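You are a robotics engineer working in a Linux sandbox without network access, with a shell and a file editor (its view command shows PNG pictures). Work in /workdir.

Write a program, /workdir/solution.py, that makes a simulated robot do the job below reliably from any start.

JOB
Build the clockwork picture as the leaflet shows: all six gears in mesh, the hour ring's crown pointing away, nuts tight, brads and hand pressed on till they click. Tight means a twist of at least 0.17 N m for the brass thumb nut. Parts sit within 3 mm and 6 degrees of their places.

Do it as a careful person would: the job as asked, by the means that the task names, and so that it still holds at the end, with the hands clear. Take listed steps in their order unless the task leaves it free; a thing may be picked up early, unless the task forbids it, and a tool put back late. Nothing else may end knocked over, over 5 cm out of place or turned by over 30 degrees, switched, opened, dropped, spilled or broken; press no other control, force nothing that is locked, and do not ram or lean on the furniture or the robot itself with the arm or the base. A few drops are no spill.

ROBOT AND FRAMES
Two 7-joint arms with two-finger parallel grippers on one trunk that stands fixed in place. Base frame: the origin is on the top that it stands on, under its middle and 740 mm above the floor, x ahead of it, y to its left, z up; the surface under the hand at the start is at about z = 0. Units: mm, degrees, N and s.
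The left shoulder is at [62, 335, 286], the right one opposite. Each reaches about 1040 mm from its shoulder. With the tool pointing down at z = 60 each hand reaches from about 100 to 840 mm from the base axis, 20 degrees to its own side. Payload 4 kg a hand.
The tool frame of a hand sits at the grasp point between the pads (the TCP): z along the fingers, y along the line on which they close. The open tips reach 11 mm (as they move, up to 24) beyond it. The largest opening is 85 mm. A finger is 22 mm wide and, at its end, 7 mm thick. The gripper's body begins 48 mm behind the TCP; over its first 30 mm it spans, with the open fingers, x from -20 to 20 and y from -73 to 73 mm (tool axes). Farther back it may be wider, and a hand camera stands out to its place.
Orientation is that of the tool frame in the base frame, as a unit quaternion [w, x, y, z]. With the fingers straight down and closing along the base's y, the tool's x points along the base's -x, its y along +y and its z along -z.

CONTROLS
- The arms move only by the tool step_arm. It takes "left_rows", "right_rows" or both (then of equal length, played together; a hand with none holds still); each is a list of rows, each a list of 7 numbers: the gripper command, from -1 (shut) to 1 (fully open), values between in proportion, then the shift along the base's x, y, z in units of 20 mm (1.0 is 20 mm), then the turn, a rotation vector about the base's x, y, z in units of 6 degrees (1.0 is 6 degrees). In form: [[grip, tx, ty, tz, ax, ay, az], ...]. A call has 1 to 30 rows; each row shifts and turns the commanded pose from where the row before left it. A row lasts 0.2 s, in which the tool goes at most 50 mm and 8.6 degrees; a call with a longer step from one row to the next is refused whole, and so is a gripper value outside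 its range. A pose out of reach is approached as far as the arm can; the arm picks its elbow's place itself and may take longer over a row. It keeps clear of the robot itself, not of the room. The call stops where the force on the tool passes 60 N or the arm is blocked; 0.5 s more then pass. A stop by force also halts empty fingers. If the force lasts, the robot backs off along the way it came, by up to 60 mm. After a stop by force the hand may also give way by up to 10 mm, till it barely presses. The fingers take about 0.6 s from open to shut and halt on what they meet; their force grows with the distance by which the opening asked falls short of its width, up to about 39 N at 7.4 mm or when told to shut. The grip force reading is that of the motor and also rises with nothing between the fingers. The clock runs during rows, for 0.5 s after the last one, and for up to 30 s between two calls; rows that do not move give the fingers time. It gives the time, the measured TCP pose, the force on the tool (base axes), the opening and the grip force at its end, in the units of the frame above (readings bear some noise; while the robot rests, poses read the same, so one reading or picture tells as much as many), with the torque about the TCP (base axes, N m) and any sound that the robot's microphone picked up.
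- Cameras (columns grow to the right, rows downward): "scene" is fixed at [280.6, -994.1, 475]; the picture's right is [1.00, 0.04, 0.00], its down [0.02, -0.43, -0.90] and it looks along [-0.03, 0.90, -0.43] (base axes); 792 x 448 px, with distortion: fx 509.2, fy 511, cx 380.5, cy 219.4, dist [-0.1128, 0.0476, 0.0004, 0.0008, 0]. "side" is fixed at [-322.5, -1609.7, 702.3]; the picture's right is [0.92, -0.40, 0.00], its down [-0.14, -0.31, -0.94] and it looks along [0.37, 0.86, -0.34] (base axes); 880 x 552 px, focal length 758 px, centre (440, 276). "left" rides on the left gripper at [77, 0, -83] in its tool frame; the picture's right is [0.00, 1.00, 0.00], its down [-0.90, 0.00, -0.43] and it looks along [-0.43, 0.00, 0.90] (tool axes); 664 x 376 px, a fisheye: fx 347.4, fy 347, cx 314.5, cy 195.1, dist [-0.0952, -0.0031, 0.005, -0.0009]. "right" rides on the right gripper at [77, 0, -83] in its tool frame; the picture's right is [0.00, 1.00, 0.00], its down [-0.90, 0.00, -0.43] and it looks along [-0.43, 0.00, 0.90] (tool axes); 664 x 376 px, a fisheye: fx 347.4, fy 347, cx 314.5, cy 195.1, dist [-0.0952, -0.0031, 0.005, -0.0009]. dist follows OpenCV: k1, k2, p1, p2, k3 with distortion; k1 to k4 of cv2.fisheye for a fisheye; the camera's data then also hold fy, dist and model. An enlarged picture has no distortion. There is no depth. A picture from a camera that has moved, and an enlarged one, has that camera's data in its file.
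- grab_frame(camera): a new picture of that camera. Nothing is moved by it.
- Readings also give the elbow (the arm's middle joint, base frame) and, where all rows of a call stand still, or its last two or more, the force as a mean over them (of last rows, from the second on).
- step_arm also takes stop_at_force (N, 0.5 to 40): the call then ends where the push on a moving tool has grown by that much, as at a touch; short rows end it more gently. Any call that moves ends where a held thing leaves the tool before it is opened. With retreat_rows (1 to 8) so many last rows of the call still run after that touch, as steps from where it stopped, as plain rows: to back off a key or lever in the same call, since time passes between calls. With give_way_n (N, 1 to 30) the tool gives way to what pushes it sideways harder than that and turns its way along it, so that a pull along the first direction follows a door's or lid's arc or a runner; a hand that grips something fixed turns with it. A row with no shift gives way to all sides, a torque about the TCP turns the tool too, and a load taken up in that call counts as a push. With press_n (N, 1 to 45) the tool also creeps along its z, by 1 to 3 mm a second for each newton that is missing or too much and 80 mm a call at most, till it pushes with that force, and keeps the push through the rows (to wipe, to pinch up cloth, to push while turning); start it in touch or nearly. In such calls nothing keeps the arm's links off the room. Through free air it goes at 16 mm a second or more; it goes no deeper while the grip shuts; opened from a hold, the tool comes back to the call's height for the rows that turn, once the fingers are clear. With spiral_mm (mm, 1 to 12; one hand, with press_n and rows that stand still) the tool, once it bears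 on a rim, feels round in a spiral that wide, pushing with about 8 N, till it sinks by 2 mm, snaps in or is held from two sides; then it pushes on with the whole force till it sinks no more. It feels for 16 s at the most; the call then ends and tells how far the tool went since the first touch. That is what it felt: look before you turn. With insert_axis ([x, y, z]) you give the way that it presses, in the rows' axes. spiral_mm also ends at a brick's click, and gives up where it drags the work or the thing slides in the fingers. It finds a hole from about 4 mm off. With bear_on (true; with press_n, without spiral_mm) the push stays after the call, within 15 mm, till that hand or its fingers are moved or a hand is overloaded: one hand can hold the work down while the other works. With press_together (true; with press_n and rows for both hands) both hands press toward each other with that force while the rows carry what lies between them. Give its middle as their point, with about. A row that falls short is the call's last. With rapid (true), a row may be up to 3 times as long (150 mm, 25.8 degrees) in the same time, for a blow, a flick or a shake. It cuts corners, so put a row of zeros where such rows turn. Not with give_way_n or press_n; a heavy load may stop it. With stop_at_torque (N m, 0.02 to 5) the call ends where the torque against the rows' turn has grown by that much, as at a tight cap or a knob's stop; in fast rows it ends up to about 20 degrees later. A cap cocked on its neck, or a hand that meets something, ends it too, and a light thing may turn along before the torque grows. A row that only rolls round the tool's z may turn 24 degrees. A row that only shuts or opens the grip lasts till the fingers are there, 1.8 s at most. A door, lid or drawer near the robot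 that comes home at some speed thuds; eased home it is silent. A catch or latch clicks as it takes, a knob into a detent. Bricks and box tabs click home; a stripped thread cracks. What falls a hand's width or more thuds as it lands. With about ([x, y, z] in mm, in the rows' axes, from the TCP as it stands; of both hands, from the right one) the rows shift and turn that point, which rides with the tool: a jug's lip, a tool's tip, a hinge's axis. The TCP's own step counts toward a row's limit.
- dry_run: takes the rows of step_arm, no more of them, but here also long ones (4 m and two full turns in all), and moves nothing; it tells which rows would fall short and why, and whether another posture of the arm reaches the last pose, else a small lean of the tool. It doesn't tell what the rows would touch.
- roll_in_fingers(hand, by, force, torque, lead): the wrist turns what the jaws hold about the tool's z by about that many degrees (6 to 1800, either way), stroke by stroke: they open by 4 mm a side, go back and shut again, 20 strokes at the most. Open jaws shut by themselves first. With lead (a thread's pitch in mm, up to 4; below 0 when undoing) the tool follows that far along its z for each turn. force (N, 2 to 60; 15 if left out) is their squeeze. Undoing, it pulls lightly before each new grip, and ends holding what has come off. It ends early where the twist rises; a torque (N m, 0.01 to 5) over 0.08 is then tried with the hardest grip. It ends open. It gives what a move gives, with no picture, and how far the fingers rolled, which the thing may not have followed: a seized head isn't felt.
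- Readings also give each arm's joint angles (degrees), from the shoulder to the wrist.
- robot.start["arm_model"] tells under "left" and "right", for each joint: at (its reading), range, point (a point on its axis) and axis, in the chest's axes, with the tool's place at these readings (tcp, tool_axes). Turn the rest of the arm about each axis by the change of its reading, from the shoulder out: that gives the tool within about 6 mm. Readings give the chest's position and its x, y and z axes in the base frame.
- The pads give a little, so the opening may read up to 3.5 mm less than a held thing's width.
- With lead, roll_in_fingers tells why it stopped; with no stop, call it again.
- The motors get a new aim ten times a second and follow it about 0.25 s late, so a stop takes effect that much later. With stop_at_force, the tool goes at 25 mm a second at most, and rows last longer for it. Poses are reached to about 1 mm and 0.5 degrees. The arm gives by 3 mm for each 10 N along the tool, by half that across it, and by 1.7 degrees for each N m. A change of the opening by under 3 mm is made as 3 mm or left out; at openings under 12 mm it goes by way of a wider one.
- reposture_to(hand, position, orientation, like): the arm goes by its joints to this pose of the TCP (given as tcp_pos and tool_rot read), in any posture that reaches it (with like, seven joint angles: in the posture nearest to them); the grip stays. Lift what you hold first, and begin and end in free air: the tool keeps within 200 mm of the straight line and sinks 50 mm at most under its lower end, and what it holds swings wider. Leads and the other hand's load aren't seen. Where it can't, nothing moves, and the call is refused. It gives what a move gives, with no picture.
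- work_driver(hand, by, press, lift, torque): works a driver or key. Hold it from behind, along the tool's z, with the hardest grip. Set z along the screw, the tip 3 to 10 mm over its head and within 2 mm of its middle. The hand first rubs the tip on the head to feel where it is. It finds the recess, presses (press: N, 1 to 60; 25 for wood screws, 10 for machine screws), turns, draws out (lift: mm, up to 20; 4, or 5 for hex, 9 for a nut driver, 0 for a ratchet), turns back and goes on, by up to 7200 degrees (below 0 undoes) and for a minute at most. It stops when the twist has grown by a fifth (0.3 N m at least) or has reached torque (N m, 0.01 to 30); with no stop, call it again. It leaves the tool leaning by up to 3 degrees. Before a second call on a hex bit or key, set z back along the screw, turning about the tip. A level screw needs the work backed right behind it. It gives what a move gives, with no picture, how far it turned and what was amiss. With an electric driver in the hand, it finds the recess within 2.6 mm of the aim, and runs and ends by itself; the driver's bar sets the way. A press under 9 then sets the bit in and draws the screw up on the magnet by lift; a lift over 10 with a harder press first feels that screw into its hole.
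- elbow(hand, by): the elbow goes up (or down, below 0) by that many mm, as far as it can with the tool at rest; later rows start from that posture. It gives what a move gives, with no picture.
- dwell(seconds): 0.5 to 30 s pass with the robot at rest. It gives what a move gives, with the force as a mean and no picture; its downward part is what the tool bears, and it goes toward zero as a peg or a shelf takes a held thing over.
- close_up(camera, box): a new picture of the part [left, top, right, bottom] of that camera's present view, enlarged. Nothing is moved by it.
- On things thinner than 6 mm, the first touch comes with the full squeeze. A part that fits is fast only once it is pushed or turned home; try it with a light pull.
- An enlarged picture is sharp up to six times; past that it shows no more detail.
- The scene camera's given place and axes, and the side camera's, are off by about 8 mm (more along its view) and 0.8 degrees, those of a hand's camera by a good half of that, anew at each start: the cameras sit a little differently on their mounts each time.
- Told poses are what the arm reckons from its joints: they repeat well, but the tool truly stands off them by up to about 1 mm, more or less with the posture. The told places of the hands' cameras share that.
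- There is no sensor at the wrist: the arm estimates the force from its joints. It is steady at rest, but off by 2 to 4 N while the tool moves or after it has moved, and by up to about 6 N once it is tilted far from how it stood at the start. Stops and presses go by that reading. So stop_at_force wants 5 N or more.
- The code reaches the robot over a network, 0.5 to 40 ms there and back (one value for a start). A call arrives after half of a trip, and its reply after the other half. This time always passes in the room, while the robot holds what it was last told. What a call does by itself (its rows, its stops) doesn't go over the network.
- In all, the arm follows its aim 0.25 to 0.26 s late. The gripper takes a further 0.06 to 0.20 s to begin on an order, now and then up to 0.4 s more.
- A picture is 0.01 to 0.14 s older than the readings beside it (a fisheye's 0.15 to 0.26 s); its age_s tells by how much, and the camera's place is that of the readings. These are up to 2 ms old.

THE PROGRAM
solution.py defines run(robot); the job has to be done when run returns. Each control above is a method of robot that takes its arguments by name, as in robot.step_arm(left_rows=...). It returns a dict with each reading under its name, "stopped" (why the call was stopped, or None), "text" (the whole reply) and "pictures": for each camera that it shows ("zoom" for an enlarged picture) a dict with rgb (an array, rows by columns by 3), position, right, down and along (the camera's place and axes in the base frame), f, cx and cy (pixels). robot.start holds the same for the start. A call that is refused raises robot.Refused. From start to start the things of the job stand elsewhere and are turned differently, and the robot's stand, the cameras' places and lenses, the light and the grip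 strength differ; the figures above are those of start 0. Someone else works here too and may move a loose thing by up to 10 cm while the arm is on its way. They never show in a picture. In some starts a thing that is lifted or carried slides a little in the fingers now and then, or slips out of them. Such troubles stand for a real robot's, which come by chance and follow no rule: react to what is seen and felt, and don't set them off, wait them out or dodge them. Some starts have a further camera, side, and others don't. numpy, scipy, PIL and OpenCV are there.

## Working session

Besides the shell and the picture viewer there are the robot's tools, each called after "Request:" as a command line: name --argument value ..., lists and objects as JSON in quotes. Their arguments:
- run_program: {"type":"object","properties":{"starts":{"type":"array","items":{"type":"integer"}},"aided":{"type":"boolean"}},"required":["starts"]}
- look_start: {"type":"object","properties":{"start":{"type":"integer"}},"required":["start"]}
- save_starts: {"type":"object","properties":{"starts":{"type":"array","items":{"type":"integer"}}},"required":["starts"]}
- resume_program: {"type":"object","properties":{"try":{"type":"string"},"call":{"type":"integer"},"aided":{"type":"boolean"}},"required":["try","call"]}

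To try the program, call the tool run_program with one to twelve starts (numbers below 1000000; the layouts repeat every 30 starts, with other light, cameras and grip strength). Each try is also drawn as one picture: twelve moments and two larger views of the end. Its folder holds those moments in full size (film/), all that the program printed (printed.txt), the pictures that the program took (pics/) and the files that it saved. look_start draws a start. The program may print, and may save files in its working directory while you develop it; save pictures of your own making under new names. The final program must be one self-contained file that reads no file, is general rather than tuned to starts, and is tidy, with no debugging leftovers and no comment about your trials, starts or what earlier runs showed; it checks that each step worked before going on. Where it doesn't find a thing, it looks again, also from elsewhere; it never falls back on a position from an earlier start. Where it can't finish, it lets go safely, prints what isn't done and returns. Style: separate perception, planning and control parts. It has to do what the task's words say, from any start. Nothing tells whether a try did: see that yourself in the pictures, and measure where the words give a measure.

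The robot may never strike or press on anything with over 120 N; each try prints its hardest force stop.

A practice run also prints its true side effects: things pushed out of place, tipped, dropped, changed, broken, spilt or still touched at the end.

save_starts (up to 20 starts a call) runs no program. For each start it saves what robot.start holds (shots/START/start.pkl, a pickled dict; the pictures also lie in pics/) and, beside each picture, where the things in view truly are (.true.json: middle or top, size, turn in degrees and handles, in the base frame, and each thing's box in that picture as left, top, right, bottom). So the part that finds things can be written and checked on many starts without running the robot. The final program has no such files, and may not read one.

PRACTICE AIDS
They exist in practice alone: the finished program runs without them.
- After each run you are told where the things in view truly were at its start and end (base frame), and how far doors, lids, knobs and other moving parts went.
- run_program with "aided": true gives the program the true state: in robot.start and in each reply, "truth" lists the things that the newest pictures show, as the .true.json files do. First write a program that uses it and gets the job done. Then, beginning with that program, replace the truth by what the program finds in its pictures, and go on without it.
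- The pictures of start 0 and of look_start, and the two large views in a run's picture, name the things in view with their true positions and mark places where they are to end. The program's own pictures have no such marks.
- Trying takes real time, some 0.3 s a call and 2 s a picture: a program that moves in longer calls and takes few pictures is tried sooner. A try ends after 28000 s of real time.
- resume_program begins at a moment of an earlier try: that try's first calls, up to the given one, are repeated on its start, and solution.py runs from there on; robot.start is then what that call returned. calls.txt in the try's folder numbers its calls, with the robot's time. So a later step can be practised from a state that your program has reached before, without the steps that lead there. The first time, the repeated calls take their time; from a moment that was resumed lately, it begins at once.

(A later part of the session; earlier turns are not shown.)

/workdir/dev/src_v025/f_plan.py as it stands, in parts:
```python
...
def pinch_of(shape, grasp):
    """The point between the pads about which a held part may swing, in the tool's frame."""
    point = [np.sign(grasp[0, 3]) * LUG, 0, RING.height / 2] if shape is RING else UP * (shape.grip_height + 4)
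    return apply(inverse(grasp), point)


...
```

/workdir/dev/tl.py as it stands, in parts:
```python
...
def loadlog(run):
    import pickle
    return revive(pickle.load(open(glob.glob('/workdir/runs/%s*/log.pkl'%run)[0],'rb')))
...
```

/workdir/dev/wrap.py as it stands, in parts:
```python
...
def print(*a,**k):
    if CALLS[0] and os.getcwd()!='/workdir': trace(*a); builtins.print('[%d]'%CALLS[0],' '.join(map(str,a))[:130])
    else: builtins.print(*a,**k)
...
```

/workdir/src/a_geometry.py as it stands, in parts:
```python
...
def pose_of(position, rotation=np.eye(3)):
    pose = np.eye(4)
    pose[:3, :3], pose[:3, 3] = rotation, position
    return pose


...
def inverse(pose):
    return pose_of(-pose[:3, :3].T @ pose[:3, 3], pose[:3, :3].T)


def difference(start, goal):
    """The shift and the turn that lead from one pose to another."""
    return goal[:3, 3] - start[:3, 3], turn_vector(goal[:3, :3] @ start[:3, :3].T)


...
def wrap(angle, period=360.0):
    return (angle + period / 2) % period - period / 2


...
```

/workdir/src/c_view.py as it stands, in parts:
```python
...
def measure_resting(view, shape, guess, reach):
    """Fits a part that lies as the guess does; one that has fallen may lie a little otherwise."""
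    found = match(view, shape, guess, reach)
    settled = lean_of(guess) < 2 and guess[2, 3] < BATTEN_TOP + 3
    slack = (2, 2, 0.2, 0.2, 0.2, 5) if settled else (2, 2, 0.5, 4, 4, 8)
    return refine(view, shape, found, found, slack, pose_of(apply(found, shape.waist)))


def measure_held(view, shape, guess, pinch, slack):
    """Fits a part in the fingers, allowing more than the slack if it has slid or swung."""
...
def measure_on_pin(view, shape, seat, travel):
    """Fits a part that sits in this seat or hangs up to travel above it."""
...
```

```bash
cd /workdir; cat src/f_plan.py src/g_control.py
```

```text
@dataclass(eq=False)
class Part:
    shape: Shape
    pose: np.ndarray
    place: Place = None
    refused: list = field(default_factory=list)  # tool poses that did not get hold of it

    @property
    def raised(self):
        return self.pose[2, 3] > BATTEN_TOP / 2

    def posts(self):
        posts = np.array(self.shape.posts, float)
        tops = apply(self.pose, posts[:, [0, 1, 3]])
        return np.c_[tops[:, :2], posts[:, 2], tops[:, 2] + posts[:, 2] * np.sin(np.radians(lean_of(self.pose)))]


@functools.lru_cache
def hand_balls(opening):
    """Balls (x, y, z, radius) in the tool frame that cover a hand, its camera and its wrist."""
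    tip, gap = tip_reach(opening), opening / 2
    balls = [(0, 0, -85, 40), (0, 0, -130, 42), (87, 0, -92, 22), (55, 0, -110, 18), (-58, 0, -97, 22),
             (55, 20, -157, 32), (55, -20, -157, 32)] + [(0, 0, -z, 50) for z in range(180, 331, 50)]
    for side in (-1, 1):
        points = [box_points(np.linspace(-11, 11, 7), side * (gap + np.array([0, 3.5, 7])), (tip,)),
                  box_points((-8, 0, 8), side * (gap + np.array([11, 15])), (tip - 5,)),
                  box_points((-11, 11), side * (gap + np.array([0, 7])), (tip - 12, tip - 25))]
        balls += [(*point, 0) for point in np.vstack(points)]
        balls += [(0, side * (gap + 16), tip - 52, 19), (0, side * 52, -65, 24)]
    return np.array(balls, float)


class Table:
    """What is known to stand on the table."""

    def __init__(self, shoulders):
        self.board = self.leaflet = None
        self.parts, self.strays = [], []
        self.frame = [(*shoulder[:2], 54.0, 350.0) for shoulder in shoulders]
        self.frame += [(0, 0, 48.0, 105.0), (42, 0, 36.0, 105.0), (0, 0, 30.0, 900.0)]

    def spot(self, point, height):
        """The pose on the board at this point of it and this height above the table."""
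        return self.board @ upright([*point, height - BOARD_TOP])

    def loose(self, shape):
        return [part for part in self.parts if part.shape is shape and part.place is None]

    def complete(self, shape):
        return sum(part.shape is shape for part in self.parts) >= KIT[shape]

    def add(self, part):
        """A part of a kind that is complete has been moved: the nearest one known is taken to be it."""
        same = sorted(self.loose(part.shape), key=lambda other: apart(other.pose[:3, 3], part.pose[:3, 3]))
        if same and (self.complete(part.shape) or apart(same[0].pose[:3, 3], part.pose[:3, 3]) < 12):
            self.parts.remove(same[0])
        if not self.complete(part.shape):
            self.parts.append(part)
        if part.shape is RING and part.raised and not self.strays:
            self.strays = [(x, y, 7.0, BATTEN_TOP) for x, y, _ in apply(part.pose, BATTENS)]

    def occupant(self, place):
        return next((part for part in self.parts if part.place is place), None)

    def move_board(self, board):
        for part in self.parts:
            if part.place is not None:
                part.pose = board @ inverse(self.board) @ part.pose
        self.board = board

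    def posts(self, but=None):
        rows = self.frame + self.strays
        if self.board is not None:
            rows += [(*self.spot(pin, 0)[:2, 3], 3.0, 41.0) for pin in PINS]
            rows += [(*self.spot(stud, 0)[:2, 3], 3.5, 50.0) for stud in STUDS]
        return np.vstack([rows] + [part.posts() for part in self.parts if part is not but])

    def bodies(self):
        """The corners of convex bodies that cover all of it."""
        bodies = [drum_points((x, y), radius + 2, 0, min(top, 300)) for x, y, radius, top in self.posts()]
        xs, ys = np.outer(BOARD_HALF + 13, (-1, 1))
        return bodies + [apply(self.board, box_points(xs, ys, (-BOARD_TOP, 0))), easel_corners(self.leaflet, 6)]

    def room(self, balls, posts):
        """The smallest sideways gap between these balls and anything that reaches up to them."""
        low = balls[:, 2] - balls[:, 3]
        gaps = np.linalg.norm(balls[:, None, :2] - posts[:, :2], axis=2) - posts[:, 2] - balls[:, 3:]
        room = np.min(gaps, where=low[:, None] < posts[:, 3] + 0.5, initial=999.0)
        if self.board is not None:
            gaps = (np.abs(apply(inverse(self.board), balls[:, :3])[:, :2]) - BOARD_HALF - 11).max(axis=1)
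            room = np.min(gaps - balls[:, 3], where=low < BOARD_TOP + 0.5, initial=room)
        if self.leaflet is not None:
            x, y, z = apply(inverse(self.leaflet), balls[:, :3]).T
            cos, sin = heading(LEAFLET_LEAN)[:2]
            gaps = np.max([z * sin - x * cos, np.abs(y) - LEAFLET_WIDTH / 2, z - LEAFLET_LENGTH * cos,
                           x - EASEL_DEPTH], axis=0)
            room = min(room, (gaps - balls[:, 3]).min() - 6)
        return room

    def hand_room(self, pose, opening, posts):
        balls = hand_balls(round(opening))
        return self.room(np.c_[apply(pose, balls[:, :3]), balls[:, 3]], posts)


def route(reach, table, start, goal, opening, load=None):
    """Poses that lead from start to goal within reach and clear of everything; None if there are none."""
    posts = table.posts(but=load) + [0, 0, 0, 12]
    rooms = [table.hand_room(pose, opening, posts) for pose in (start, goal)]
    wanted, margin = min(12.0, min(rooms) - 1), min(-6.0, reach.margin(start) - 1)

    def clear(a, b):
        return all(reach.margin(pose) > margin and table.hand_room(pose, opening, posts) >= wanted
                   for pose in reach.sweep(a, b))

    def exits(pose):
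        found = []
        level = pose_of(pose[:3, 3], tool_axes(bearing(pose[:, 1]) - 90))
        for base, height, distance, swing in itertools.product([pose] + [level] * (lean_of(pose) < 170), (0, 220, 340),
                                                               (999, 420, 280), (0, -15, 15)):
            stance = reach.stance(at_height(base, max(height, pose[2, 3])))
            via = reach.pose([stance[0] + swing, min(stance[1], distance), *stance[2:]])
            if clear(pose, via):
                found.append((np.linalg.norm(via[:3, 3] - pose[:3, 3]), via))
        return found

    if rooms[1] < 0 or reach.margin(goal) < -6:
        return None
    if clear(start, goal):
        return reach.sweep(start, goal)
    for (_, out), (_, into) in sorted(itertools.product(exits(start), exits(goal)), key=lambda two: two[0][0] + two[1][0]):
        if clear(out, into):
            return reach.sweep(start, out) + reach.sweep(out, into) + reach.sweep(into, goal)
    return None


HOVER = 75.0
ROUND_TURNS = range(0, 360, 15)
TILTS = (0, 12, -12, 20, -20, 28, -28, 35, -35, 42)


def take_opening(shape):
    return shape.grip_width + 15


def leave_opening(shape):
    return shape.grip_width + 8


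def hub_grasps(shape, tilt):
    """Tool poses in a part's frame that hold it by its middle, with the pads' lower corner when tilted."""
    lead = 6.5 * np.sign(tilt)
    tips = UP * (shape.grip_height + (11 - abs(lead)) * np.sin(np.radians(abs(tilt))))
    reach = np.array([lead, 0, tip_reach(shape.grip_width)])
    yaws = [yaw for yaw in range(0, 360, 10) if shape is not HAND or abs(wrap(yaw, 180)) <= 20]
    return [pose_of(tips - tool_axes(yaw, tilt) @ reach, tool_axes(yaw, tilt)) for yaw in yaws]


def lug_grasps(ring, tilt):
    """Tool poses in the ring's frame that hold it by a lug, under the camera and as deep as the table allows."""
    found = []
    for side, yaw in ((1, 0), (-1, 180)):
        axes = tool_axes(yaw, tilt)
        middle = np.array([side * (LUG + 4.5), 0, RING.height / 2])
        free = apply(ring.pose, middle)[2] - (1.5 if ring.raised else RING.grip_height)
        depth = min(7.0, (free - 11 * abs(axes[2, 0])) / abs(axes[2, 2]))
        if depth + 4.5 * side * axes[0, 2] > 0.4:
            found.append(pose_of(middle + axes[:, 2] * (depth - tip_reach(RING.grip_width)), axes))
    return found


def grasps(part, tilt):
    return lug_grasps(part, tilt) if part.shape is RING else hub_grasps(part.shape, tilt)


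def pinch_of(shape, grasp):
    """The point between the pads about which a held part may swing, in the tool's frame."""
    point = [np.sign(grasp[0, 3]) * LUG, 0, RING.height / 2] if shape is RING else UP * (shape.grip_height + 4)
    return apply(inverse(grasp), point)


def merit(reach, table, pose, opening, posts):
    """How comfortably the arm works at this pose, up to 28; below 0 if it cannot."""
    margin = min(reach.margin(pose), reach.margin(moved(pose, UP * HOVER)))
    room = table.hand_room(pose, opening, posts) if margin > 0 else -1
    return min(room, 14) + min(margin / 2, 14) if room > 2 else -1


def takings(reach, table, part, tilt):
    """The grasps that this arm can take the part with and their merits, the best first."""
    posts, found = table.posts(but=part), []
    for grasp in grasps(part, tilt):
        pose = part.pose @ grasp
        if not any(gap(pose, other) < 22 for other in part.refused):
            found.append((merit(reach, table, pose, take_opening(part.shape), posts), grasp))
    return sorted((one for one in found if one[0] > 0), key=lambda one: -one[0])


def best_ending(reach, table, part, grasp, endings):
    """Of the poses in which the part may end, the one that suits this grasp best, and its merit."""
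    posts = table.posts(but=part)
    rated = [(merit(reach, table, pose @ grasp, leave_opening(part.shape), posts), pose) for pose in endings]
    return max(rated, key=lambda one: (round(one[0]), -abs(reach.stance(one[1] @ grasp)[3])))


def endings(table, place):
    """The poses in which a part sits rightly in its place; a gear's teeth face the gaps of the one before."""
    shape, seat = place.shape, table.spot(place.point, place.seat)
    if shape in (RING, HAND):
        return [seat]
    if shape not in GEARS[1:]:
        return [seat @ upright(np.zeros(3), yaw) for yaw in ROUND_TURNS]
    before = table.occupant(STEPS[STEPS.index(place) - 1])
    towards = bearing(seat[:3, 3] - before.pose[:3, 3])
    tooth = towards + 180 + (0.5 - (yaw_of(before.pose) - towards) / before.shape.period) * shape.period
    return [upright(seat[:3, 3], yaw) for yaw in np.arange(0, 359, shape.period) + tooth]


def sits_right(table, part):
    offset = inverse(table.spot(part.place.point, part.place.seat)) @ part.pose
    askew = abs(yaw_of(offset)) if part.shape.period == 360 else 0
    return np.hypot(*offset[:2, 3]) < 2.5 and offset[2, 3] < (1.5 if part.shape is NUT else 2.6) and lean_of(offset) < 3 and askew < 4


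def plan_fitting(reaches, table, part, place):
    """The merit, arm and grasp that bring the part to its place in one go; None if there is none."""
    best = None
    for reach, tilt in itertools.product(reaches, TILTS[:7] if part.shape is RING else (0,)):
        bonus = -0.3 * abs(tilt) - apart(part.pose[:3, 3], reach.shoulder) / 150
        for taking, grasp in takings(reach, table, part, tilt):
            if best and taking + bonus <= best[0]:
                break
            leaving = best_ending(reach, table, part, grasp, endings(table, place))[0]
            if leaving > 0 and (best is None or min(taking, leaving) + bonus > best[0]):
                best = (min(taking, leaving) + bonus, reach, grasp)
    return best


def plan_fetching(reaches, table, part):
    """The merit, arm and grasp, tilted if need be, that take the part from where it lies; None if there is none."""
    options = [(taking - 0.4 * abs(tilt) - apart(part.pose[:3, 3], reach.shoulder) / 300, reach, grasp)
               for reach in reaches for tilt in TILTS
               for taking, grasp in takings(reach, table, part, tilt)[:1]]
    return max(options, key=lambda option: option[0], default=None)


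def plan_resting(reaches, reach, table, part, grasp, place):
    """A free spot on the table for the held part, from which it can be fitted if there is such a spot."""
    posts = table.posts(but=part)
    spots = [table.spot(point[:2], 0) for point in box_points(range(-180, 121, 30), range(-360, 361, 30), (0,))]
    spots = [spot for spot in spots if table.room(np.array([[*spot[:3, 3], part.shape.radius + 22]]), posts) > 0]
    spots.sort(key=lambda spot: apart(spot[:3, 3], part.pose[:3, 3]) + apart(spot[:3, 3], table.board[:3, 3]))
    best, lying = (-1, None), part.pose
    for spot in spots:
        leaving, pose = best_ending(reach, table, part, grasp, [nudged(spot, [0, 0, 0, 0, 0, yaw]) for yaw in ROUND_TURNS])
        if leaving > 0:
            part.pose = pose
            fitting = plan_fitting(reaches, table, part, place) if place else (28,)
            part.pose = lying
            best = max(best, (min(leaving, fitting[0]) if fitting else 0, pose), key=lambda one: one[0])
        if best[0] > 17:
            break
    return best[1]

# ======================================================================== control

ROW_SHIFT, ROW_TURN, CALL_ROWS = 20.0, 6.0, 30
FULL_OPENING = 85.0


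class Setback(Exception):
    """Something did not go as planned, and may be tried anew."""


class Arm:
    """Moves one arm and takes pictures with its camera."""

    def __init__(self, robot, side):
        self.robot, self.side = robot, side
        self.reach = Reach(robot.start, side)
        self.reading = robot.start
        self.aim, self.rests = self.pose, 1
        self.jaws = 1.0
        self.clicked = False  # whether a click was heard since this was last cleared
        self.cramped = False  # whether its posture has kept it from following
        self.mount = np.eye(4)
        self.lens = self.look()
        self.seat = inverse(self.pose) @ self.lens.told

    @property
    def pose(self):
        w, x, y, z = self.reading[self.side + "_tool_rot"]
        return pose_of(self.reading[self.side + "_tcp_pos"], Rotation.from_quat([x, y, z, w]).as_matrix())

    @property
    def opening(self):
        return self.reading[self.side + "_opening"]

    @property
    def span(self):
        """The widest that the jaws stand during the next move."""
        return max(self.opening, (self.jaws + 1) * FULL_OPENING / 2)

    @property
    def twist(self):
        """The twist of its stance, counted on past half a turn as the last joint has gone."""
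        joint = -self.reach.sign * self.reading[self.side + "_joint angles"][6]
        return joint + wrap(self.reach.stance(self.aim)[3] - joint)

    def note(self, reading, as_aimed=False):
        """Keeps the commanded pose in step with the readings, averaging out their scatter; returns what went wrong."""
        self.reading = reading
        self.clicked |= any(sound in str(reading.get("heard")) for sound in ("snap", "click"))
        miss = gap(self.aim, self.pose)
        trace("    MISS", miss, reading["text"][:700]) if as_aimed and miss > 25 else None
        self.rests = min(self.rests + 1, 6) if as_aimed and miss < 3 else 1
        shift, spin = difference(self.aim, self.pose)
        self.aim = pose_of(self.aim[:3, 3] + shift / self.rests, turn(spin / self.rests) @ self.aim[:3, :3])
        if as_aimed and miss > 25:
            self.cramped = True
            return "it fell short"
        return reading["stopped"]

    def play(self, steps, **options):
        """Sends steps of shift and turn; returns why they were stopped, if they were."""
        for first in range(0, len(steps), CALL_ROWS):
            rows = []
            for shift, spin in steps[first:first + CALL_ROWS]:
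                rows.append([self.jaws, *(shift / ROW_SHIFT).tolist(), *(spin / ROW_TURN).tolist()])
                self.aim = pose_of(self.aim[:3, 3] + shift, turn(spin) @ self.aim[:3, :3])
            reading = self.robot.step_arm(**{self.side + "_rows": rows}, **options)
            stopped = self.note(reading, not reading["stopped"] and "press_n" not in options)
            if stopped:
                return stopped
        return None

    def follow(self, poses, pace=40.0, **options):
        """Goes through these poses, at most pace mm to a row."""
        steps, here = [], self.aim
        for pose in poses:
            shift, spin = difference(here, pose)
            count = 1 + int(max(np.linalg.norm(shift) / pace, np.linalg.norm(spin) / 8))
            steps, here = steps + [(shift / count, spin / count)] * count, pose
        return self.play(merged(steps, pace) + still(2), **options)

    def go(self, poses, pace=40.0):
        """Follows poses in free air and checks that it got there; a small miss is made good."""
        stopped = self.follow(poses, pace)
        if not stopped and 3 <= gap(poses[-1], self.pose) < 25:
            stopped = self.follow(poses[-1:], pace)
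        if stopped or gap(poses[-1], self.pose) >= 3:
            raise Setback(f"the {self.side} arm did not get there: {stopped or 'out of reach'}")

    def feel(self, goal, pace, force=8.0):
        """Goes slowly towards the goal till it touches something; returns how far above the goal it ends."""
        self.follow([goal], pace, stop_at_force=force)
        trace("    feel", self.pose[:3, 3] - goal[:3, 3], self.reading[self.side + "_wrist_force"], str(self.reading["stopped"])[:70])
        return self.pose[2, 3] - goal[2, 3]

    def press(self, force, rows=5, **options):
        return self.play(still(rows), press_n=force, **options)

    def set_jaws(self, opening):
        self.jaws = float(np.clip(2 * opening / FULL_OPENING - 1, -1, 1))

    def grip(self, opening):
        self.set_jaws(opening)
        self.play(still(1))

    def roll(self, angle, torque):
        """Screws down what lies between the fingers; returns how far they rolled and whether the torque came."""
        stopped = self.note(self.robot.roll_in_fingers(hand=self.side, by=float(angle), lead=THREAD_PITCH, torque=torque))
        self.set_jaws(self.opening)
        trace("    roll", angle, torque, self.pose[:3, 3], self.reading.get("fingers rolled"), self.reading.get("strokes"), stopped, self.reach.stance(self.pose))
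        if stopped and "twist" not in stopped:
            raise Setback(f"the {self.side} hand could not turn the nut: {stopped}")
        return self.reading["fingers rolled"], bool(stopped)

    def reposture(self, pose):
        x, y, z, w = Rotation.from_matrix(pose[:3, :3]).as_quat().tolist()
        self.note(self.robot.reposture_to(hand=self.side, position=pose[:3, 3].tolist(), orientation=[w, x, y, z],
                                          like=self.reach.joints(pose)))
        self.cramped = False

    def view(self, reading, name):
        view = View(reading["pictures"][name], self.mount)
        for body in finger_bodies(self.opening):
            view.hide(apply(self.pose, body))
        return view

    def look(self):
        return self.view(self.robot.grab_frame(camera=self.side), self.side)

    def look_at(self, points):
        """An enlarged picture of as much of these points as is in view."""
        pixels = self.lens.at(self.pose @ self.seat @ self.mount).project(points)
        size = np.array(self.lens.rgb.shape[1::-1])
        low, high = (np.clip(corner, 0, size) for corner in (pixels.min(axis=0) - 6, pixels.max(axis=0) + 6))
        if min(high - low) < 16:
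            raise Setback(f"the {self.side} camera does not face what it should see")
        half = np.maximum((high - low) / 2, 40)
        middle = np.clip((high + low) / 2, half, size - half)
        box = np.round([*(middle - half), *(middle + half)]).astype(int).tolist()
        return self.view(self.robot.close_up(camera=self.side, box=box), "zoom")


def still(count):
    return [(np.zeros(3), np.zeros(3))] * count


def merged(steps, pace):
    """Joins neighbouring steps as long as they fit into one row."""
    joined = steps[:1]
    for shift, spin in steps[1:]:
        both = (joined[-1][0] + shift, turn_vector(turn(spin) @ turn(joined[-1][1])))
        if np.linalg.norm(both[0]) <= pace and np.linalg.norm(both[1]) <= 8:
            joined[-1] = both
        else:
            joined.append((shift, spin))
    return joined
```

```bash
cd /workdir; cat src/h_job.py
```

```text
# ======================================================================== the job

SAFE_HEIGHT = 335.0
CARRY_HEIGHT = 92.0
ATTEMPTS = 8
# Bearing, distance, height and twist of the poses from which an arm looks over the table.
OVERVIEWS = [(-35, 430, SAFE_HEIGHT, 0), (-30, 320, SAFE_HEIGHT, 140), (-55, 330, SAFE_HEIGHT, 120)]
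SURVEYS = [(-62, 330, 250, 20), (-20, 290, 230, 0), (50, 290, 230, 0), (15, 430, SAFE_HEIGHT, 0),
           (15, 330, SAFE_HEIGHT, 140), (-30, 300, 250, 110)]
# Twist and height of the poses from which an arm looks at the rivets to calibrate its camera.
CALIBRATIONS = [(130, 200), (45, 115), (-45, 200), (-130, 115), (-90, 160), (0, 150), (90, 130)]


class Builder:
    def __init__(self, robot):
        self.arms = [Arm(robot, side) for side in ("left", "right")]
        self.reaches = [arm.reach for arm in self.arms]
        self.table = Table([reach.shoulder for reach in self.reaches])
        self.busy = None   # the arm that is out over the table
        self.held = None   # the part in its fingers
        self.grasp = None  # the tool's pose in that part's frame
        self.done = []

    # ---------------------------------------------------------------- getting about

    def travel(self, arm, goal):
        if self.busy not in (None, arm):
            self.park(self.busy)
        self.busy = arm
        if arm.cramped:
            self.straighten(arm)
        self.rise(arm)
        excess = arm.twist - np.clip(arm.twist, -TWIST_LIMIT, TWIST_LIMIT)
        if abs(excess) > 4:
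            arm.go([pose_of(arm.aim[:3, 3], turn(-UP * excess) @ arm.aim[:3, :3])])
        poses = route(arm.reach, self.table, arm.aim, goal, arm.span, self.held)
        if poses is None:
            raise Setback(f"the {arm.side} arm has no clear way")
        arm.go(poses, pace=25 if self.held else 45)

    def rise(self, arm, height=CARRY_HEIGHT):
        if arm.aim[2, 3] < height - 3:
            arm.go([at_height(arm.aim, height)], pace=20)

    def straighten(self, arm):
        """Brings the arm, high above everything, into the posture that the plans count on."""
        self.rise(arm, SAFE_HEIGHT + 25)
        arm.reposture(arm.reach.aloft(5, 330, SAFE_HEIGHT + 25))

    def park(self, arm):
        twist = np.clip(arm.twist * arm.reach.sign, -90, 90)
        self.travel(arm, arm.reach.aloft(50, 330, SAFE_HEIGHT, twist))
        self.busy = None

    def get_ready(self):
        for arm in self.arms:
            self.rise(arm, SAFE_HEIGHT + 25)
        for arm in self.arms:
            self.straighten(arm)
            self.park(arm)

    def tour(self, stops):
        """Takes each arm to its pose, leaving out those that it cannot get to."""
        for arm, pose in stops:
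            try:
                self.travel(arm, pose)
            except Setback as why:
                trace("  skipped", why)
                continue
            yield arm

    # ---------------------------------------------------------------- finding things

    def find_everything(self):
        overviews = self.find_board()
        for arm in self.arms[::-1]:
            self.calibrate(arm)
            self.table.leaflet = find_leaflet([view.at(view.told @ own.mount) for own, view in overviews])
            for _ in self.tour((arm, arm.reach.aloft(*stance)) for stance in SURVEYS):
                self.scan(arm)
        trace("found", len(self.table.parts), six(self.table.leaflet))

    def find_board(self):
        """Looks from high up till the board and the leaflet are found; returns the views and their arms."""
        overviews = []
        for swing in (0, 25, -25):
            stops = [(arm, arm.reach.aloft(angle + swing, *rest)) for arm in self.arms for angle, *rest in OVERVIEWS]
            overviews += [(arm, arm.look()) for arm in self.tour(stops)]
            board, leaflet = (find([view for _, view in overviews]) for find in (rough_board, find_leaflet))
            if board is not None and leaflet is not None:
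                self.table.board, self.table.leaflet = board, leaflet
                return overviews
        raise Setback("the board and the leaflet are not both to be seen")

    def calibrate(self, arm):
        board, sightings = self.table.board, []
        for _ in self.tour((arm, arm.reach.above(board[:3, 3], *stance)) for stance in CALIBRATIONS):
            view = arm.look_at(apply(board, RIVETS * 1.15))
            points, pixels = find_rivets(view, board, rough=True)
            if len(points) >= 7:
                sightings.append((view, points, pixels))
            if len(sightings) >= 4:
                mount, found, error = calibrate(sightings, board)
                trace("mount", six(mount), six(found), error, [len(s[1]) for s in sightings])
                if error < 0.25:
                    arm.mount, self.table.board = mount, found
                    return
                sightings.remove(min(sightings, key=lambda sighting: len(sighting[1])))
        raise Setback(f"the {arm.side} camera cannot make out the board's rivets")

    def scan(self, arm):
        """Looks for parts that are not yet known."""
        view = arm.look()
        for body in self.table.bodies():
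            view.hide(body)
        for middle, radius in find_blobs(view):
            if middle[0] < 0 or self.table.room(np.array([[*middle[:2], 0, 0]]), self.table.posts()) < 3:
                continue
            try:
                found = identify(arm.look_at(drum_points(middle, radius + 12, 0, 20)), middle, radius)
            except Setback:
                continue
            trace("    blob", middle[:2], radius, found and found[0].name)
            if found:
                self.table.add(Part(*found))

    def search(self, shape, near=None):
        """Looks for a loose part of this kind, first round the given point and then everywhere."""
        stops = [(arm, arm.reach.aloft(*stance)) for arm in self.arms for stance in SURVEYS]
        if near is not None:
            arm = self.busy
            stops = [(arm, arm.reach.above(near, twist * arm.reach.sign, 230)) for twist in (0, 110, -110)] + stops
        for arm in self.arms:
            arm.set_jaws(FULL_OPENING)
        for arm in self.tour(stops):
            self.scan(arm)
            if self.table.complete(shape):
                return

    def sight_board(self, arm):
        board = fit_board(arm.look_at(apply(self.table.board, RIVETS * 1.1)), self.table.board)
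        if board is None:
            raise Setback("the board does not show")
        trace("  board", six(board))
        self.table.move_board(upright([*board[:2, 3], BOARD_TOP], yaw_of(board)))
        return board

    def look_at_part(self, arm, shape, pose, margin):
        return arm.look_at(apply(pose, drum_points((0, 0), shape.radius + margin, 0, shape.height)))

    def sight_held(self, arm, slack):
        """Measures how the part sits in the fingers."""
        shape, guess = self.held.shape, arm.pose @ inverse(self.grasp)
        view = self.look_at_part(arm, shape, guess, 8)
        fit = measure_held(view, shape, guess, arm.pose @ pose_of(pinch_of(shape, self.grasp)), slack)
        trace("  held", six(inverse(arm.pose) @ guess)[:3], (np.array(difference(guess, fit.pose)) @ arm.pose[:3, :3]).ravel(), fit.quality, fit.extent)
        keep("held", view, shape.name, guess, arm.pose, fit.pose)
        if not fit.good:
            raise Setback(f"the {shape.name} does not show in the fingers")
        self.grasp = inverse(fit.pose) @ arm.pose

    def sight_seat(self, arm, place, yaw):
        """The pose of the part that sits on this pin, seen from here or from elsewhere; None if there is none."""
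        middle = self.table.spot(place.point, place.seat)[:3, 3]
        others = self.tour((arm, arm.reach.above(middle, twist, 125)) for twist in (0, 80, -80))
        for _ in itertools.chain([arm], others):
            seat = upright(self.table.spot(place.point, place.seat)[:3, 3], yaw)
            view = self.look_at_part(arm, place.shape, seat, 14)
            fit = measure_on_pin(view, place.shape, seat, place.mouth - place.seat)
            trace("  seat", six(inverse(seat) @ fit.pose), fit.quality, fit.extent)
            keep("seat", view, place.shape.name, seat, arm.pose, fit.pose)
            if fit.good:
                return fit.pose
        return None

    # ---------------------------------------------------------------- taking and leaving

    def take(self, arm, part, grasp):
        shape, pose = part.shape, part.pose @ grasp
        part.refused.append(pose)
        arm.set_jaws(take_opening(shape))
        self.travel(arm, moved(pose, UP * HOVER))
        view = self.look_at_part(arm, shape, part.pose, 14)
        fit = measure_resting(view, shape, part.pose, 12)
        trace("  lies", shape.name, arm.side, six(fit.pose), fit.quality, fit.extent, arm.reach.stance(pose))
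        keep("lies", view, shape.name, part.pose, arm.pose, fit.pose)
        if not fit.good:
            self.table.parts.remove(part)
            self.search(shape, part.pose[:3, 3])
            raise Setback(f"the {shape.name} was not where it had been")
        spin = 0 if shape.period < 360 else wrap(yaw_of(fit.pose) - yaw_of(part.pose))
        pose = pose_of(fit.pose[:3, 3], turn(UP * spin) @ part.pose[:3, :3]) @ grasp
        shift, part.pose = apart(fit.pose[:3, 3], part.pose[:3, 3]), fit.pose
        if shift > 6 or abs(spin) > 8:
            raise Setback(f"the {shape.name} has been moved")
        arm.go([moved(pose, UP * 30)], pace=20)
        if arm.feel(pose, 3.0) > 2.5:
            raise Setback(f"the fingers met something on their way down to the {shape.name}")
        arm.grip(0)
        trace("  opening", arm.opening, arm.pose[:3, 3] - pose[:3, 3])
        if abs(arm.opening - shape.grip_width) > 3:
            arm.grip(take_opening(shape))
            raise Setback(f"the fingers missed the {shape.name}")
        self.held, self.grasp = part, inverse(part.pose) @ arm.pose
        part.refused.clear()
        if lean_of(pose) > 175:
            self.sight_held(arm, (2, 1, 0.3, 0.3, 0.5, 3))

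    def check_hold(self, arm):
        if arm.opening < self.held.shape.grip_width - 5:
            raise Setback(f"the {self.held.shape.name} slipped out of the fingers")

    def let_go(self, arm):
        part, self.held = self.held, None
        part.pose = arm.pose @ inverse(self.grasp)
        arm.grip(leave_opening(part.shape))

    def put_down(self, arm, place=None):
        part = self.held
        spot = plan_resting(self.reaches, arm.reach, self.table, part, self.grasp, place)
        if spot is None:
            raise Setback("there is no free spot on the table")
        pose = spot @ self.grasp
        self.travel(arm, at_height(pose, CARRY_HEIGHT))
        arm.go([moved(pose, UP * 15)], pace=20)
        arm.feel(moved(pose, -2 * UP), 1.2)
        self.let_go(arm)
        part.pose = spot

    def fetch(self, place):
        """Gets a part for this place into the fingers, setting it down within better reach if need be."""
        for _ in range(3):
            if not self.table.loose(place.shape):
                self.search(place.shape)
            parts = self.table.loose(place.shape)
            if not parts:
                raise Setback(f"no {place.shape.name} is to be seen")
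            plans = [(plan, part) for part in parts if (plan := plan_fitting(self.reaches, self.table, part, place))]
            direct = bool(plans)
            plans = plans or [(plan, part) for part in parts if (plan := plan_fetching(self.reaches, self.table, part))]
            if not plans:
                for part in parts:
                    part.refused.clear()
                raise Setback(f"the {place.shape.name} is out of reach")
            (_, reach, grasp), part = max(plans, key=lambda one: one[0][0])
            arm = self.arms[self.reaches.index(reach)]
            self.take(arm, part, grasp)
            if direct:
                return
            self.put_down(arm, place)
        raise Setback(f"the {place.shape.name} cannot be brought to its place")

    # ---------------------------------------------------------------- fitting

    def line_up(self, arm, place):
        """Brings the held part over its place; returns the pose in which it will be home."""
        _, ending = best_ending(arm.reach, self.table, self.held, self.grasp, endings(self.table, place))
        self.travel(arm, at_height(ending @ self.grasp, CARRY_HEIGHT))
        self.check_hold(arm)
        on_board = inverse(self.table.board) @ ending
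        board = self.sight_board(arm)
        self.sight_held(arm, (2, 0.5, 1.0, 0.4, 1.5, 3))
        return board @ on_board

    def lower(self, arm, seat, clearance):
        """Lowers the held part from this far above its seat till it touches; returns how far short it stays."""
        arm.go([moved(seat @ self.grasp, UP * clearance)], pace=15)
        short = arm.feel(moved(seat @ self.grasp, -UP), 1.2) - 1
        self.check_hold(arm)
        return short

    def slip_on(self, arm, place):
        """Puts the held part onto its pin, as far as it goes without force; returns the pose of its seat."""
        seat = self.line_up(arm, place)
        short = self.lower(arm, seat, place.mouth + 4 - place.seat)
        on_teeth = place.shape in GEARS and abs(short - GEAR_THICKNESS) < 2
        if short > place.rest and not on_teeth:
            arm.press(10, rows=2, spiral_mm=3)
            self.check_hold(arm)
            short = arm.pose[2, 3] - (seat @ self.grasp)[2, 3]
            trace("  spiral", short, (arm.pose - seat @ self.grasp)[:2, 3], arm.reading["stopped"])
        for share in (0.2, -0.2, 0.45) if place.shape in GEARS else ():
            if abs(short - GEAR_THICKNESS) < 2.5:
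                short = self.lower(arm, seat @ upright(np.zeros(3), share * place.shape.period), GEAR_THICKNESS + 3)
        trace("  short", short)
        if short > place.rest:
            raise Setback(f"the {place.shape.name} stopped {short:.1f} mm short of its seat")
        return seat

    def stand_over(self, arm, part, height, opening):
        """The upright pose at this height over a mounted part; the hand is brought above it if it is not there."""
        position = apply(part.pose, UP * height)
        if apart(arm.aim[:3, 3], position) < 4 and lean_of(arm.aim) > 175:
            return pose_of(position, tool_axes(bearing(arm.aim[:, 1]) - 90))
        grasp = pose_of(UP * height, DOWN)
        turns = [upright(part.pose[:3, 3], yaw) for yaw in ROUND_TURNS]
        pose = best_ending(arm.reach, self.table, part, grasp, turns)[1] @ grasp
        arm.set_jaws(opening)
        self.travel(arm, at_height(pose, CARRY_HEIGHT))
        return pose

    def press_home(self, arm, part):
        """Presses on the part with the shut fingertips; returns whether it clicked."""
        self.rise(arm)
        top = self.stand_over(arm, part, part.shape.height + tip_reach(0), 0)
        arm.set_jaws(0)
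        arm.go([moved(top, UP * 12)], pace=10)
        arm.feel(moved(top, -6 * UP), 1.0)
        for force in (25, 35, 45):
            arm.press(force)
            trace("  press", force, arm.pose[:3, 3] - top[:3, 3], arm.reading[arm.side + "_wrist_force"])
            if arm.clicked:
                break
        return arm.clicked

    def tighten(self, arm, nut):
        """Runs the nut down and tightens it; returns whether it then bears the twist."""
        for _ in range(6):
            pose = self.stand_over(arm, nut, NUT.grip_height + tip_reach(NUT.grip_width), leave_opening(NUT))
            if arm.feel(pose, 3.0) > 2.5:
                raise Setback("the fingers met something on their way down to the nut")
            short = max(nut.pose[2, 3] - nut.place.seat, 0)
            rolled, seized = arm.roll(min(360 * short / THREAD_PITCH + 180, 900), NUT_TORQUE)
            nut.pose = moved(nut.pose, -UP * min(rolled / 360 * THREAD_PITCH, short))
            if seized or short == 0:
                arm.roll(60, NUT_TORQUE)
                if arm.roll(45, NUT_PROOF)[1]:
                    return True
        return False

    def mount(self, place):
        """Brings a part onto its pin and lets go of it."""
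        if self.held is None:
            self.fetch(place)
        arm, part = self.busy, self.held
        arm.clicked = False
        self.slip_on(arm, place)
        self.let_go(arm)
        part.place = place
        return part

    def fit(self, place):
        """One step of the leaflet, taken up where a setback may have left it."""
        part = self.table.occupant(place) or self.mount(place)
        arm, name = self.busy, place.shape.name
        fixed = place.fast and (self.tighten(arm, part) if place.shape is NUT else arm.clicked or self.press_home(arm, part))
        self.rise(arm)
        self.sight_board(arm)
        pose = self.sight_seat(arm, place, yaw_of(part.pose))
        if pose is None and not fixed:
            self.table.parts.remove(part)
            raise Setback(f"the {name} does not show in its place")
        if pose is not None:
            part.pose = pose
            if not sits_right(self.table, part):
                part.place = place if place.fast else None
                raise Setback(f"the {name} does not sit right")
        if place.fast and not fixed:
            raise Setback(f"the {name} is not fast")

    def recover(self, place, attempt):
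        """Looks for a part that was lost, or sets one down that will not go on, to take it anew."""
        arm, part = self.busy, self.held
        if part is None:
            return
        if arm.opening > part.shape.grip_width - 5:
            if attempt % 2:
                self.put_down(arm, place)
            return
        self.held, fell = None, (arm.pose @ inverse(self.grasp))[:3, 3]
        self.table.parts.remove(part)
        self.search(part.shape, fell)

    def build(self):
        for number, place in enumerate(STEPS):
            if place in self.done:
                continue
            checkpoint(self, f"step {number} {place.shape.name}")
            for attempt in range(ATTEMPTS):
                try:
                    if attempt:
                        self.recover(place, attempt - 1)
                    self.fit(place)
                    break
                except Setback as why:
                    print("Setback:", why)
                    checkpoint(self, "setback")
            else:
                raise Setback(f"the {place.shape.name} could not be fitted")
            self.done.append(place)

    def withdraw(self):
        """Sets down what is held and takes the hand away from the work."""
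        arm = self.busy
        if self.held:
            try:
                self.put_down(arm)
            except Setback:
                arm.feel(at_height(arm.aim, tip_reach(arm.opening)), 3.0)
                self.let_go(arm)
        if arm:
            self.park(arm)


def run(robot):
    builder = Builder(robot)
    for stages in ((builder.get_ready, builder.find_everything, builder.build), (builder.withdraw,)):
        try:
            for stage in stages:
                stage()
        except (Setback, robot.Refused) as why:
            print("Giving up:", why)
    missing = [place.shape.name for place in STEPS if place not in builder.done]
    print("Not done: " + ", ".join(missing) if missing else "The clockwork picture is built.")
```

```bash
cd /workdir; cat dev/wrap.py dev/tl.py dev/off.py dev/sub.py dev/t6.py dev/build.py; cat solution.py; ls runs | tail -30
```

```text
# development wrapper: tracing, checkpoints and resuming
exec(open('/workdir/dev/tl.py').read())
import pickle,os
DEBUG=False; LOG=[]; CALLS=[0]; CLOCK=[0]
import builtins
def trace(*a):
    with open('trace.txt','a') as f: builtins.print('[%d]'%CALLS[0],*[round(float(x),2) if isinstance(x,(float,np.floating)) else x for x in a],file=f)
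def print(*a,**k):
    if CALLS[0] and os.getcwd()!='/workdir': trace(*a); builtins.print('[%d]'%CALLS[0],' '.join(map(str,a))[:130])
    else: builtins.print(*a,**k)
def plain(x):
    if isinstance(x,View): return {'view':{k:v for k,v in x.__dict__.items() if k!='tone'}}
    if isinstance(x,(list,tuple)): return [plain(y) for y in x]
    return x
def keep(*a): LOG.append(plain(a+(CALLS[0],)))
class Proxy:
    def __init__(s,r): s._r=r; s.start=r.start; s.Refused=r.Refused
    def __getattr__(s,n):
        f=getattr(s._r,n)
        def g(**k):
            CALLS[0]+=1; r=f(**k)
            if r.get('heard'): trace('    heard',r['heard'])
            return r
        return g
KINDS=list(KIT)
def checkpoint(b,name):
    t=b.table
    st=dict(board=t.board,leaflet=t.leaflet,strays=t.strays,parts=[(KINDS.index(p.shape),p.pose,STEPS.index(p.place) if p.place else None) for p in t.parts],
        arms=[(a.mount,a.jaws,a.aim,{k:v for k,v in a.reading.items() if k not in('pictures','truth')}) for a in b.arms],busy=b.arms.index(b.busy) if b.busy else None,held=t.parts.index(b.held) if b.held else None,grasp=b.grasp,model=MODEL,done=[STEPS.index(p) for p in b.done],clicked=[a.clicked for a in b.arms])
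    pickle.dump(st,open('state_%d.pkl'%CALLS[0],'wb')); trace('==',name,'t',max(a.reading['clock'] for a in b.arms))
def restore(robot,run,call,now=None):
    global MODEL
    st=pickle.load(open(glob.glob('/workdir/runs/%s*/state_%d.pkl'%(run,call))[0],'rb')); CALLS[0]=now or call
    MODEL=st['model']
    if now:
        robot.start={**robot.dwell(seconds=0.5),**MODEL}; b=Builder(robot); t=b.table; t.board,t.leaflet,t.strays=st['board'],st['leaflet'],st['strays']
        t.parts=[Part(KINDS[k],p,STEPS[s] if s is not None else None) for k,p,s in st['parts']]
        for a,x in zip(b.arms,st['arms']): a.mount=x[0]
        b.busy=min(b.arms,key=lambda a:a.aim[2,3]); return b
    robot.start={**max((a[3] for a in st['arms']),key=lambda r:r['clock']),**MODEL}
    b=Builder(robot); t=b.table; t.board,t.leaflet,t.strays=st['board'],st['leaflet'],st['strays']
    t.parts=[Part(KINDS[k],p,STEPS[s] if s is not None else None) for k,p,s in st['parts']]
    for a,x in zip(b.arms,st['arms']): a.mount,a.jaws,a.aim=x[:3]
    b.busy=b.arms[st['busy']] if st['busy'] is not None else None; b.held=t.parts[st['held']] if st['held'] is not None else None; b.grasp=st['grasp']
    b.done=[STEPS[k] for k in st['done']] if 'done' in st else [p.place for p in t.parts if p.place]
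    for a,c in zip(b.arms,st.get('clicked',(False,False))): a.clicked=c
    return b
def devrun(robot,resume=None,then=None):
    global MODEL
    robot=Proxy(robot)
    try:
        if resume: b=restore(robot,*resume)
        else:
            MODEL={k:robot.start[k] for k in ('arm_model','chest position')}
            b=Builder(robot); b.get_ready(); b.find_everything()
        then(b) if then else b.build()
        b.withdraw(); print('DONE', len(b.done))
    except Setback as why: print('GAVE UP',why)
    finally:
        pickle.dump(LOG,open('log.pkl','wb'))
import glob,json,sys,time
src=''.join(open(f).read() for f in sorted(glob.glob('/workdir/src/*.py')))
exec(compile(src,'src','exec'))
np.set_printoptions(precision=2,suppress=True,linewidth=170)
def load(f):
    p=json.load(open(f[:-4]+'.json')); p['rgb']=cv2.imread(f)[:,:,::-1].copy(); return p
def draw(v,shape,pose,im=None,col=(0,255,255)):
    im=v.rgb.copy() if im is None else im
    e=visible_edges(shape,pose,v)[0]; uv=v.project(apply(pose,e[:,:3])); ok=v.sees(uv)
    for (u,w),o in zip(uv,ok):
        if abs(u)<5000 and abs(w)<5000: cv2.circle(im,(int(u*16),int(w*16)),24,col if o else (255,0,0),-1,cv2.LINE_AA,4)
    return im
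def sheet(ims,n,s,name='/workdir/pics/m.png'):
    out=[]
    for im in ims:
        k=s/max(im.shape[:2]); im=cv2.resize(im,None,fx=k,fy=k,interpolation=cv2.INTER_AREA); c=np.zeros((s,s,3),np.uint8); c[:im.shape[0],:im.shape[1]]=im[:s,:s]; out.append(c)
    while len(out)%n: out.append(np.zeros_like(out[0]))
    cv2.imwrite(name,np.vstack([np.hstack(out[i:i+n]) for i in range(0,len(out),n)])[:,:,::-1])
def six(p): return np.r_[p[:3,3],turn_vector(p[:3,:3])]
TOLD=pose_of([77.2,-1.1,-81.7],Rotation.from_matrix(np.array([[0,1,0],[-.9033,0,-.429],[-.429,0,.9033]]).T).as_matrix())
def revive(x):
    if isinstance(x,dict) and 'view' in x:
        v=View.__new__(View); v.__dict__.update(x['view']); lit=v.rgb.max(axis=2)>6
        v.tone=np.sqrt(v.rgb.astype(np.float32)/np.float32(max(np.median(v.rgb[lit]),30)))*100; return v
    if isinstance(x,list): return [revive(y) for y in x]
    return x
def loadlog(run):
    import pickle
    return revive(pickle.load(open(glob.glob('/workdir/runs/%s*/log.pkl'%run)[0],'rb')))
def truth_of(start):
    T={}
    for f in glob.glob(f'/workdir/shots/{start}/pics/*.true.json'):
        for t in json.load(open(f))['things']: T[(t['name'],tuple(t['centre']))]=t
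    return list(T.values())
exec(open('/workdir/dev/wrap.py').read())
def offline(run,call):
    st=pickle.load(open(glob.glob('/workdir/runs/%s*/state_%d.pkl'%(run,call))[0],'rb'))
    R=[Reach(st['model'],s) for s in ('left','right')]; t=Table([r.shoulder for r in R]); t.board,t.leaflet=st['board'],st['leaflet']
    t.parts=[Part(KINDS[k],p,STEPS[s] if s is not None else None) for k,p,s in st['parts']]
    return R,t,st
def sub(p,a,b):
    p='/workdir/src/'+p if '/' not in p else p
    s=open(p).read(); assert s.count(a)==1,(p,a,s.count(a)); open(p,'w').write(s.replace(a,b))
def between(p,a,b,new):
    p='/workdir/src/'+p if '/' not in p else p
    s=open(p).read(); i=s.index(a); j=s.index(b,i) if b else len(s); open(p,'w').write(s[:i]+new+s[j:])
exec(open('dev/tl.py').read())
def trace(*a): print(*a)
S=dict(hand=HAND,g1=GEARS[0],g4=GEARS[3],sp=SPACER,brad=BRAD,nut=NUT)
items=[(e[1],S[e[2]],e[3] if e[2]!='hand' else np.array([180,-280,0.])) for e in loadlog('027_start4') if e[0]=='fallen']
items+=[(e[1],[s for s in KIT if s.name==e[2]][0],e[3][:3,3]) for e in loadlog('026_start4') if e[0]=='fallen']
items+=[(e[1],NUT,np.array([264,191,0.])) for e in loadlog('025_start6') if e[0]=='lies' and e[-1] in (456,462)]
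ims=[]
for v,s,p in items:
    t=time.time(); r=identify(v,p,min(s.radius,22 if s is HAND else 99)*1.15,s)
    print('   ->',r and r[0].name,r and apply(r[1],r[0].waist),r and round(bearing(r[1][:,2])),round(time.time()-t,1))
    im=draw(v,*r) if r else v.rgb
    c=v.project(p+UP*6); k=int(max(20,s.radius+8)*v.scale(p)); im=np.pad(im,((k,k),(k,k),(0,0))); u,w=np.clip(c,0,v.rgb.shape[1::-1]).astype(int); ims.append(im[w:w+2*k,u:u+2*k])
sheet(ims,6,260)
"""Concatenates src/ into a self-contained solution.py without the development lines."""
import glob,re,sys
lines=[]
for f in sorted(glob.glob('/workdir/src/*.py')):
    text=open(f).read().strip('\n')
    lines+=[l for l in text.split('\n') if not re.match(r'\s*(trace|keep|checkpoint)\(',l)]+['','']
text='\n'.join(lines).rstrip('\n')+'\n'
compile(text,'solution.py','exec')
out=sys.argv[1] if len(sys.argv)>1 else '/workdir/solution.py'
open(out,'w').write(text)
print(len(text.split('\n')),'lines; long:',[i+1 for i,l in enumerate(text.split('\n')) if len(l)>120], re.findall(r'trace|keep\(|checkpoint|six\(|DEBUG',text))
exec(open('/workdir/dev/wrap.py').read())
def shots(b):
    t=b.table; arm=b.arms[1]
    for st in SURVEYS[:4]:
        b.travel(arm,arm.reach.aloft(*st)); keep('wide',arm.look())
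    for name,p in [('hand',(185,-290)),('g1',(191,-592)),('g4',(397,-487)),('sp',(379,-637)),('brad',(154,-261)),('nut',(316,-464))]:
        p=np.array([*p,0.])
        for tw,h in ((0,190),(100,130),(-100,130)):
          try:
            b.travel(arm,arm.reach.above(p,tw,h)); keep('fallen',arm.look_at(drum_points(p,70 if name=='hand' else 45,0,25)),name,p)
          except Setback as why: trace(name,why)
    for x in arm.robot.grab_frame(camera='scene')['truth']: trace(x)
    checkpoint(b,'scattered')
def run(robot): devrun(robot,('025_start4',94,300),shots)
009_start6
010_start6
011_start6
012_start0
012_start1
012_start3
012_start8
013_start6
014_start6
015_start6
016_start6
017_start6
018_start6
019_start6
020_start6
021_start6
022_start6
023_start0
023_start1
023_start2
023_start3
024_start3
025_start4
025_start5
025_start6
025_start7
025_start8
025_start9
026_start4
027_start4
```

```bash
cd /workdir; cat > dev/t7.py <<'E'
# regression of resting / held / seat fits on logged views
exec(open('dev/tl.py').read())
def trace(*a): pass
S={s.name:s for s in KIT}
import collections
for run in sys.argv[1:]:
    print(run)
    for e in loadlog(run):
        if e[0] not in('lies','held','seat'): continue
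        kind,v,name,guess,tool,old,call=e; s=S[name]; t=time.time()
        if kind=='lies': f=measure_resting(v,s,guess,12)
        elif kind=='held':
            grasp=inverse(guess)@tool; f=measure_held(v,s,guess,tool@pose_of(pinch_of(s,grasp)),(2,0.5,1.0,0.4,1.5,3))
        else: f=measure_on_pin(v,s,guess,{GEARS[0]:19,BRAD:6.5,SPACER:32,RING:18,NUT:13,HAND:6}.get(s,21))
        d=difference(old,f.pose); r=d[1].copy(); r[2]=wrap(r[2],s.period) if s.period else 0
        flag='  <<<' if not f.good or f.quality<0.7 or np.abs(d[0]).max()>0.4 or np.abs(r).max()>1.5 else ''
        print(call,kind,name[:14],'q %.2f e %.2f'%(f.quality,f.extent),d[0],r,'%.1fs'%(time.time()-t),flag)
E
python dev/t7.py 025_start4 025_start5 > /tmp/o.txt; grep -c . /tmp/o.txt; grep '<<<\|^025' /tmp/o.txt; awk '{k=$2" "$3; for(i=1;i<=NF;i++) if($i=="q"){q=$(i+1); e=$(i+3)}; if(q!=""){n[k]++; if(!(k in mq)||q<mq[k])mq[k]=q; if(!(k in me)||e<me[k])me[k]=e}} END{for(k in n) print k,n[k],mq[k],me[k]}' /tmp/o.txt | sort
```

```text
164
025_start4
134 lies large pewter g q 0.00 e 0.00 [-0.43  0.37 -0.01] [-0. -0.  0.] 0.0s   <<<
248 held enamel brad q 0.87 e 0.62 [-0.31 -0.22  0.44] [-0.25  0.34 -0.12] 0.0s   <<<
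272 held enamel brad q 0.90 e 0.64 [-0.43 -0.02  0.5 ] [-0.04  0.42  0.04] 0.0s   <<<
328 held enamel brad q 0.95 e 0.66 [0.37 0.13 0.56] [ 0.07 -0.24 -0.03] 0.0s   <<<
473 seat clock hand q 0.98 e 0.35 [ 0.04 -0.01  0.14] [ -0.31  -0.1  -17.28] 0.0s   <<<
475 seat clock hand q 0.95 e 0.34 [ 0.   -0.06 -0.07] [-0.37 -0.07 -6.84] 0.0s   <<<
481 seat clock hand q 0.93 e 0.34 [-0.01  0.01  0.07] [ 0.09 -0.04 -5.65] 0.0s   <<<
483 seat clock hand q 0.93 e 0.34 [-0.07  0.03  0.1 ] [ -0.09   0.07 -31.7 ] 0.0s   <<<
485 seat clock hand q 0.95 e 0.34 [-0.03  0.05  0.15] [0.13 0.01 1.55] 0.0s   <<<
025_start5
117 seat largest brass  q 0.82 e 0.75 [-0.33  0.18 -0.71] [0.51 0.92 0.  ] 0.0s   <<<
172 lies medium brass g q 0.00 e 0.00 [ 0.78  4.66 -0.  ] [ 0.   -0.01 -3.67] 0.0s   <<<
200 held small pewter g q 0.97 e 0.52 [ 0.35  0.15 -0.47] [ 0.07 -0.21 -0.  ] 0.0s   <<<
234 held enamel brad q 0.95 e 0.65 [-0.16 -0.43  0.58] [-0.31  0.11  0.01] 0.0s   <<<
279 held enamel brad q 0.90 e 0.60 [-0.18 -0.34  0.49] [-0.31  0.17 -0.02] 0.0s   <<<
336 held enamel brad q 0.95 e 0.67 [0.33 0.01 0.44] [-0.   -0.27  0.03] 0.0s   <<<
412 held hour ring q 0.86 e 0.81 [ 1.31  0.21 -3.83] [-0.37  1.54 -0.06] 0.5s   <<<
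415 held hour ring q 0.85 e 0.80 [ 1.37 -0.25 -3.91] [0.11 1.75 0.33] 0.5s   <<<
432 held hour ring q 0.86 e 0.82 [ 0.93 -0.45 -3.61] [ 0.12 -0.49  0.41] 0.5s   <<<
435 held hour ring q 0.86 e 0.82 [ 0.88 -0.94 -3.8 ] [0.02 2.3  0.97] 0.5s   <<<
516 held clock hand q 0.77 e 0.60 [ 0.33 -0.59  0.85] [-0.17 -0.06 -0.41] 0.0s   <<<
520 held clock hand q 0.82 e 0.61 [ 0.01  0.22 -1.03] [-0.1  -0.36 -0.14] 0.0s   <<<
531 seat clock hand q 0.80 e 0.63 [ 0.28 -0.08  0.65] [  -0.43    0.07 -112.36] 0.0s   <<<
533 seat clock hand q 0.84 e 0.42 [-0.5  -0.01 -1.07] [ -0.66  -0.15 113.  ] 0.0s   <<<
  1 0.98 0.36
held brass 8 0.97 0.77
held broad 4 0.93 0.57
held clock 4 0.77 0.49
held copper 8 0.99 0.71
held enamel 20 0.87 0.59
held hour 10 0.80 0.72
held large 4 0.94 0.59
held largest 4 0.73 0.48
held medium 4 0.95 0.52
held small 4 0.91 0.50
held smallest 5 0.94 0.54
lies brass 4 0.96 0.93
lies broad 2 0.92 0.92
lies clock 2 0.84 0.84
lies copper 5 0.97 0.93
lies enamel 12 0.91 0.91
lies hour 4 0.81 0.81
lies large 5 0.00 0.00
lies largest 2 0.79 0.79
lies medium 4 0.00 0.00
lies small 2 0.94 0.94
lies smallest 3 0.97 0.97
seat brass 4 0.98 0.98
seat broad 2 0.89 0.85
seat clock 10 0.80 0.34
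seat copper 4 0.82 0.80
seat enamel 10 0.89 0.58
seat hour 2 0.80 0.80
seat large 2 0.92 0.87
seat largest 2 0.78 0.72
seat medium 2 0.92 0.91
seat small 2 0.90 0.90
seat smallest 2 0.93 0.92
```

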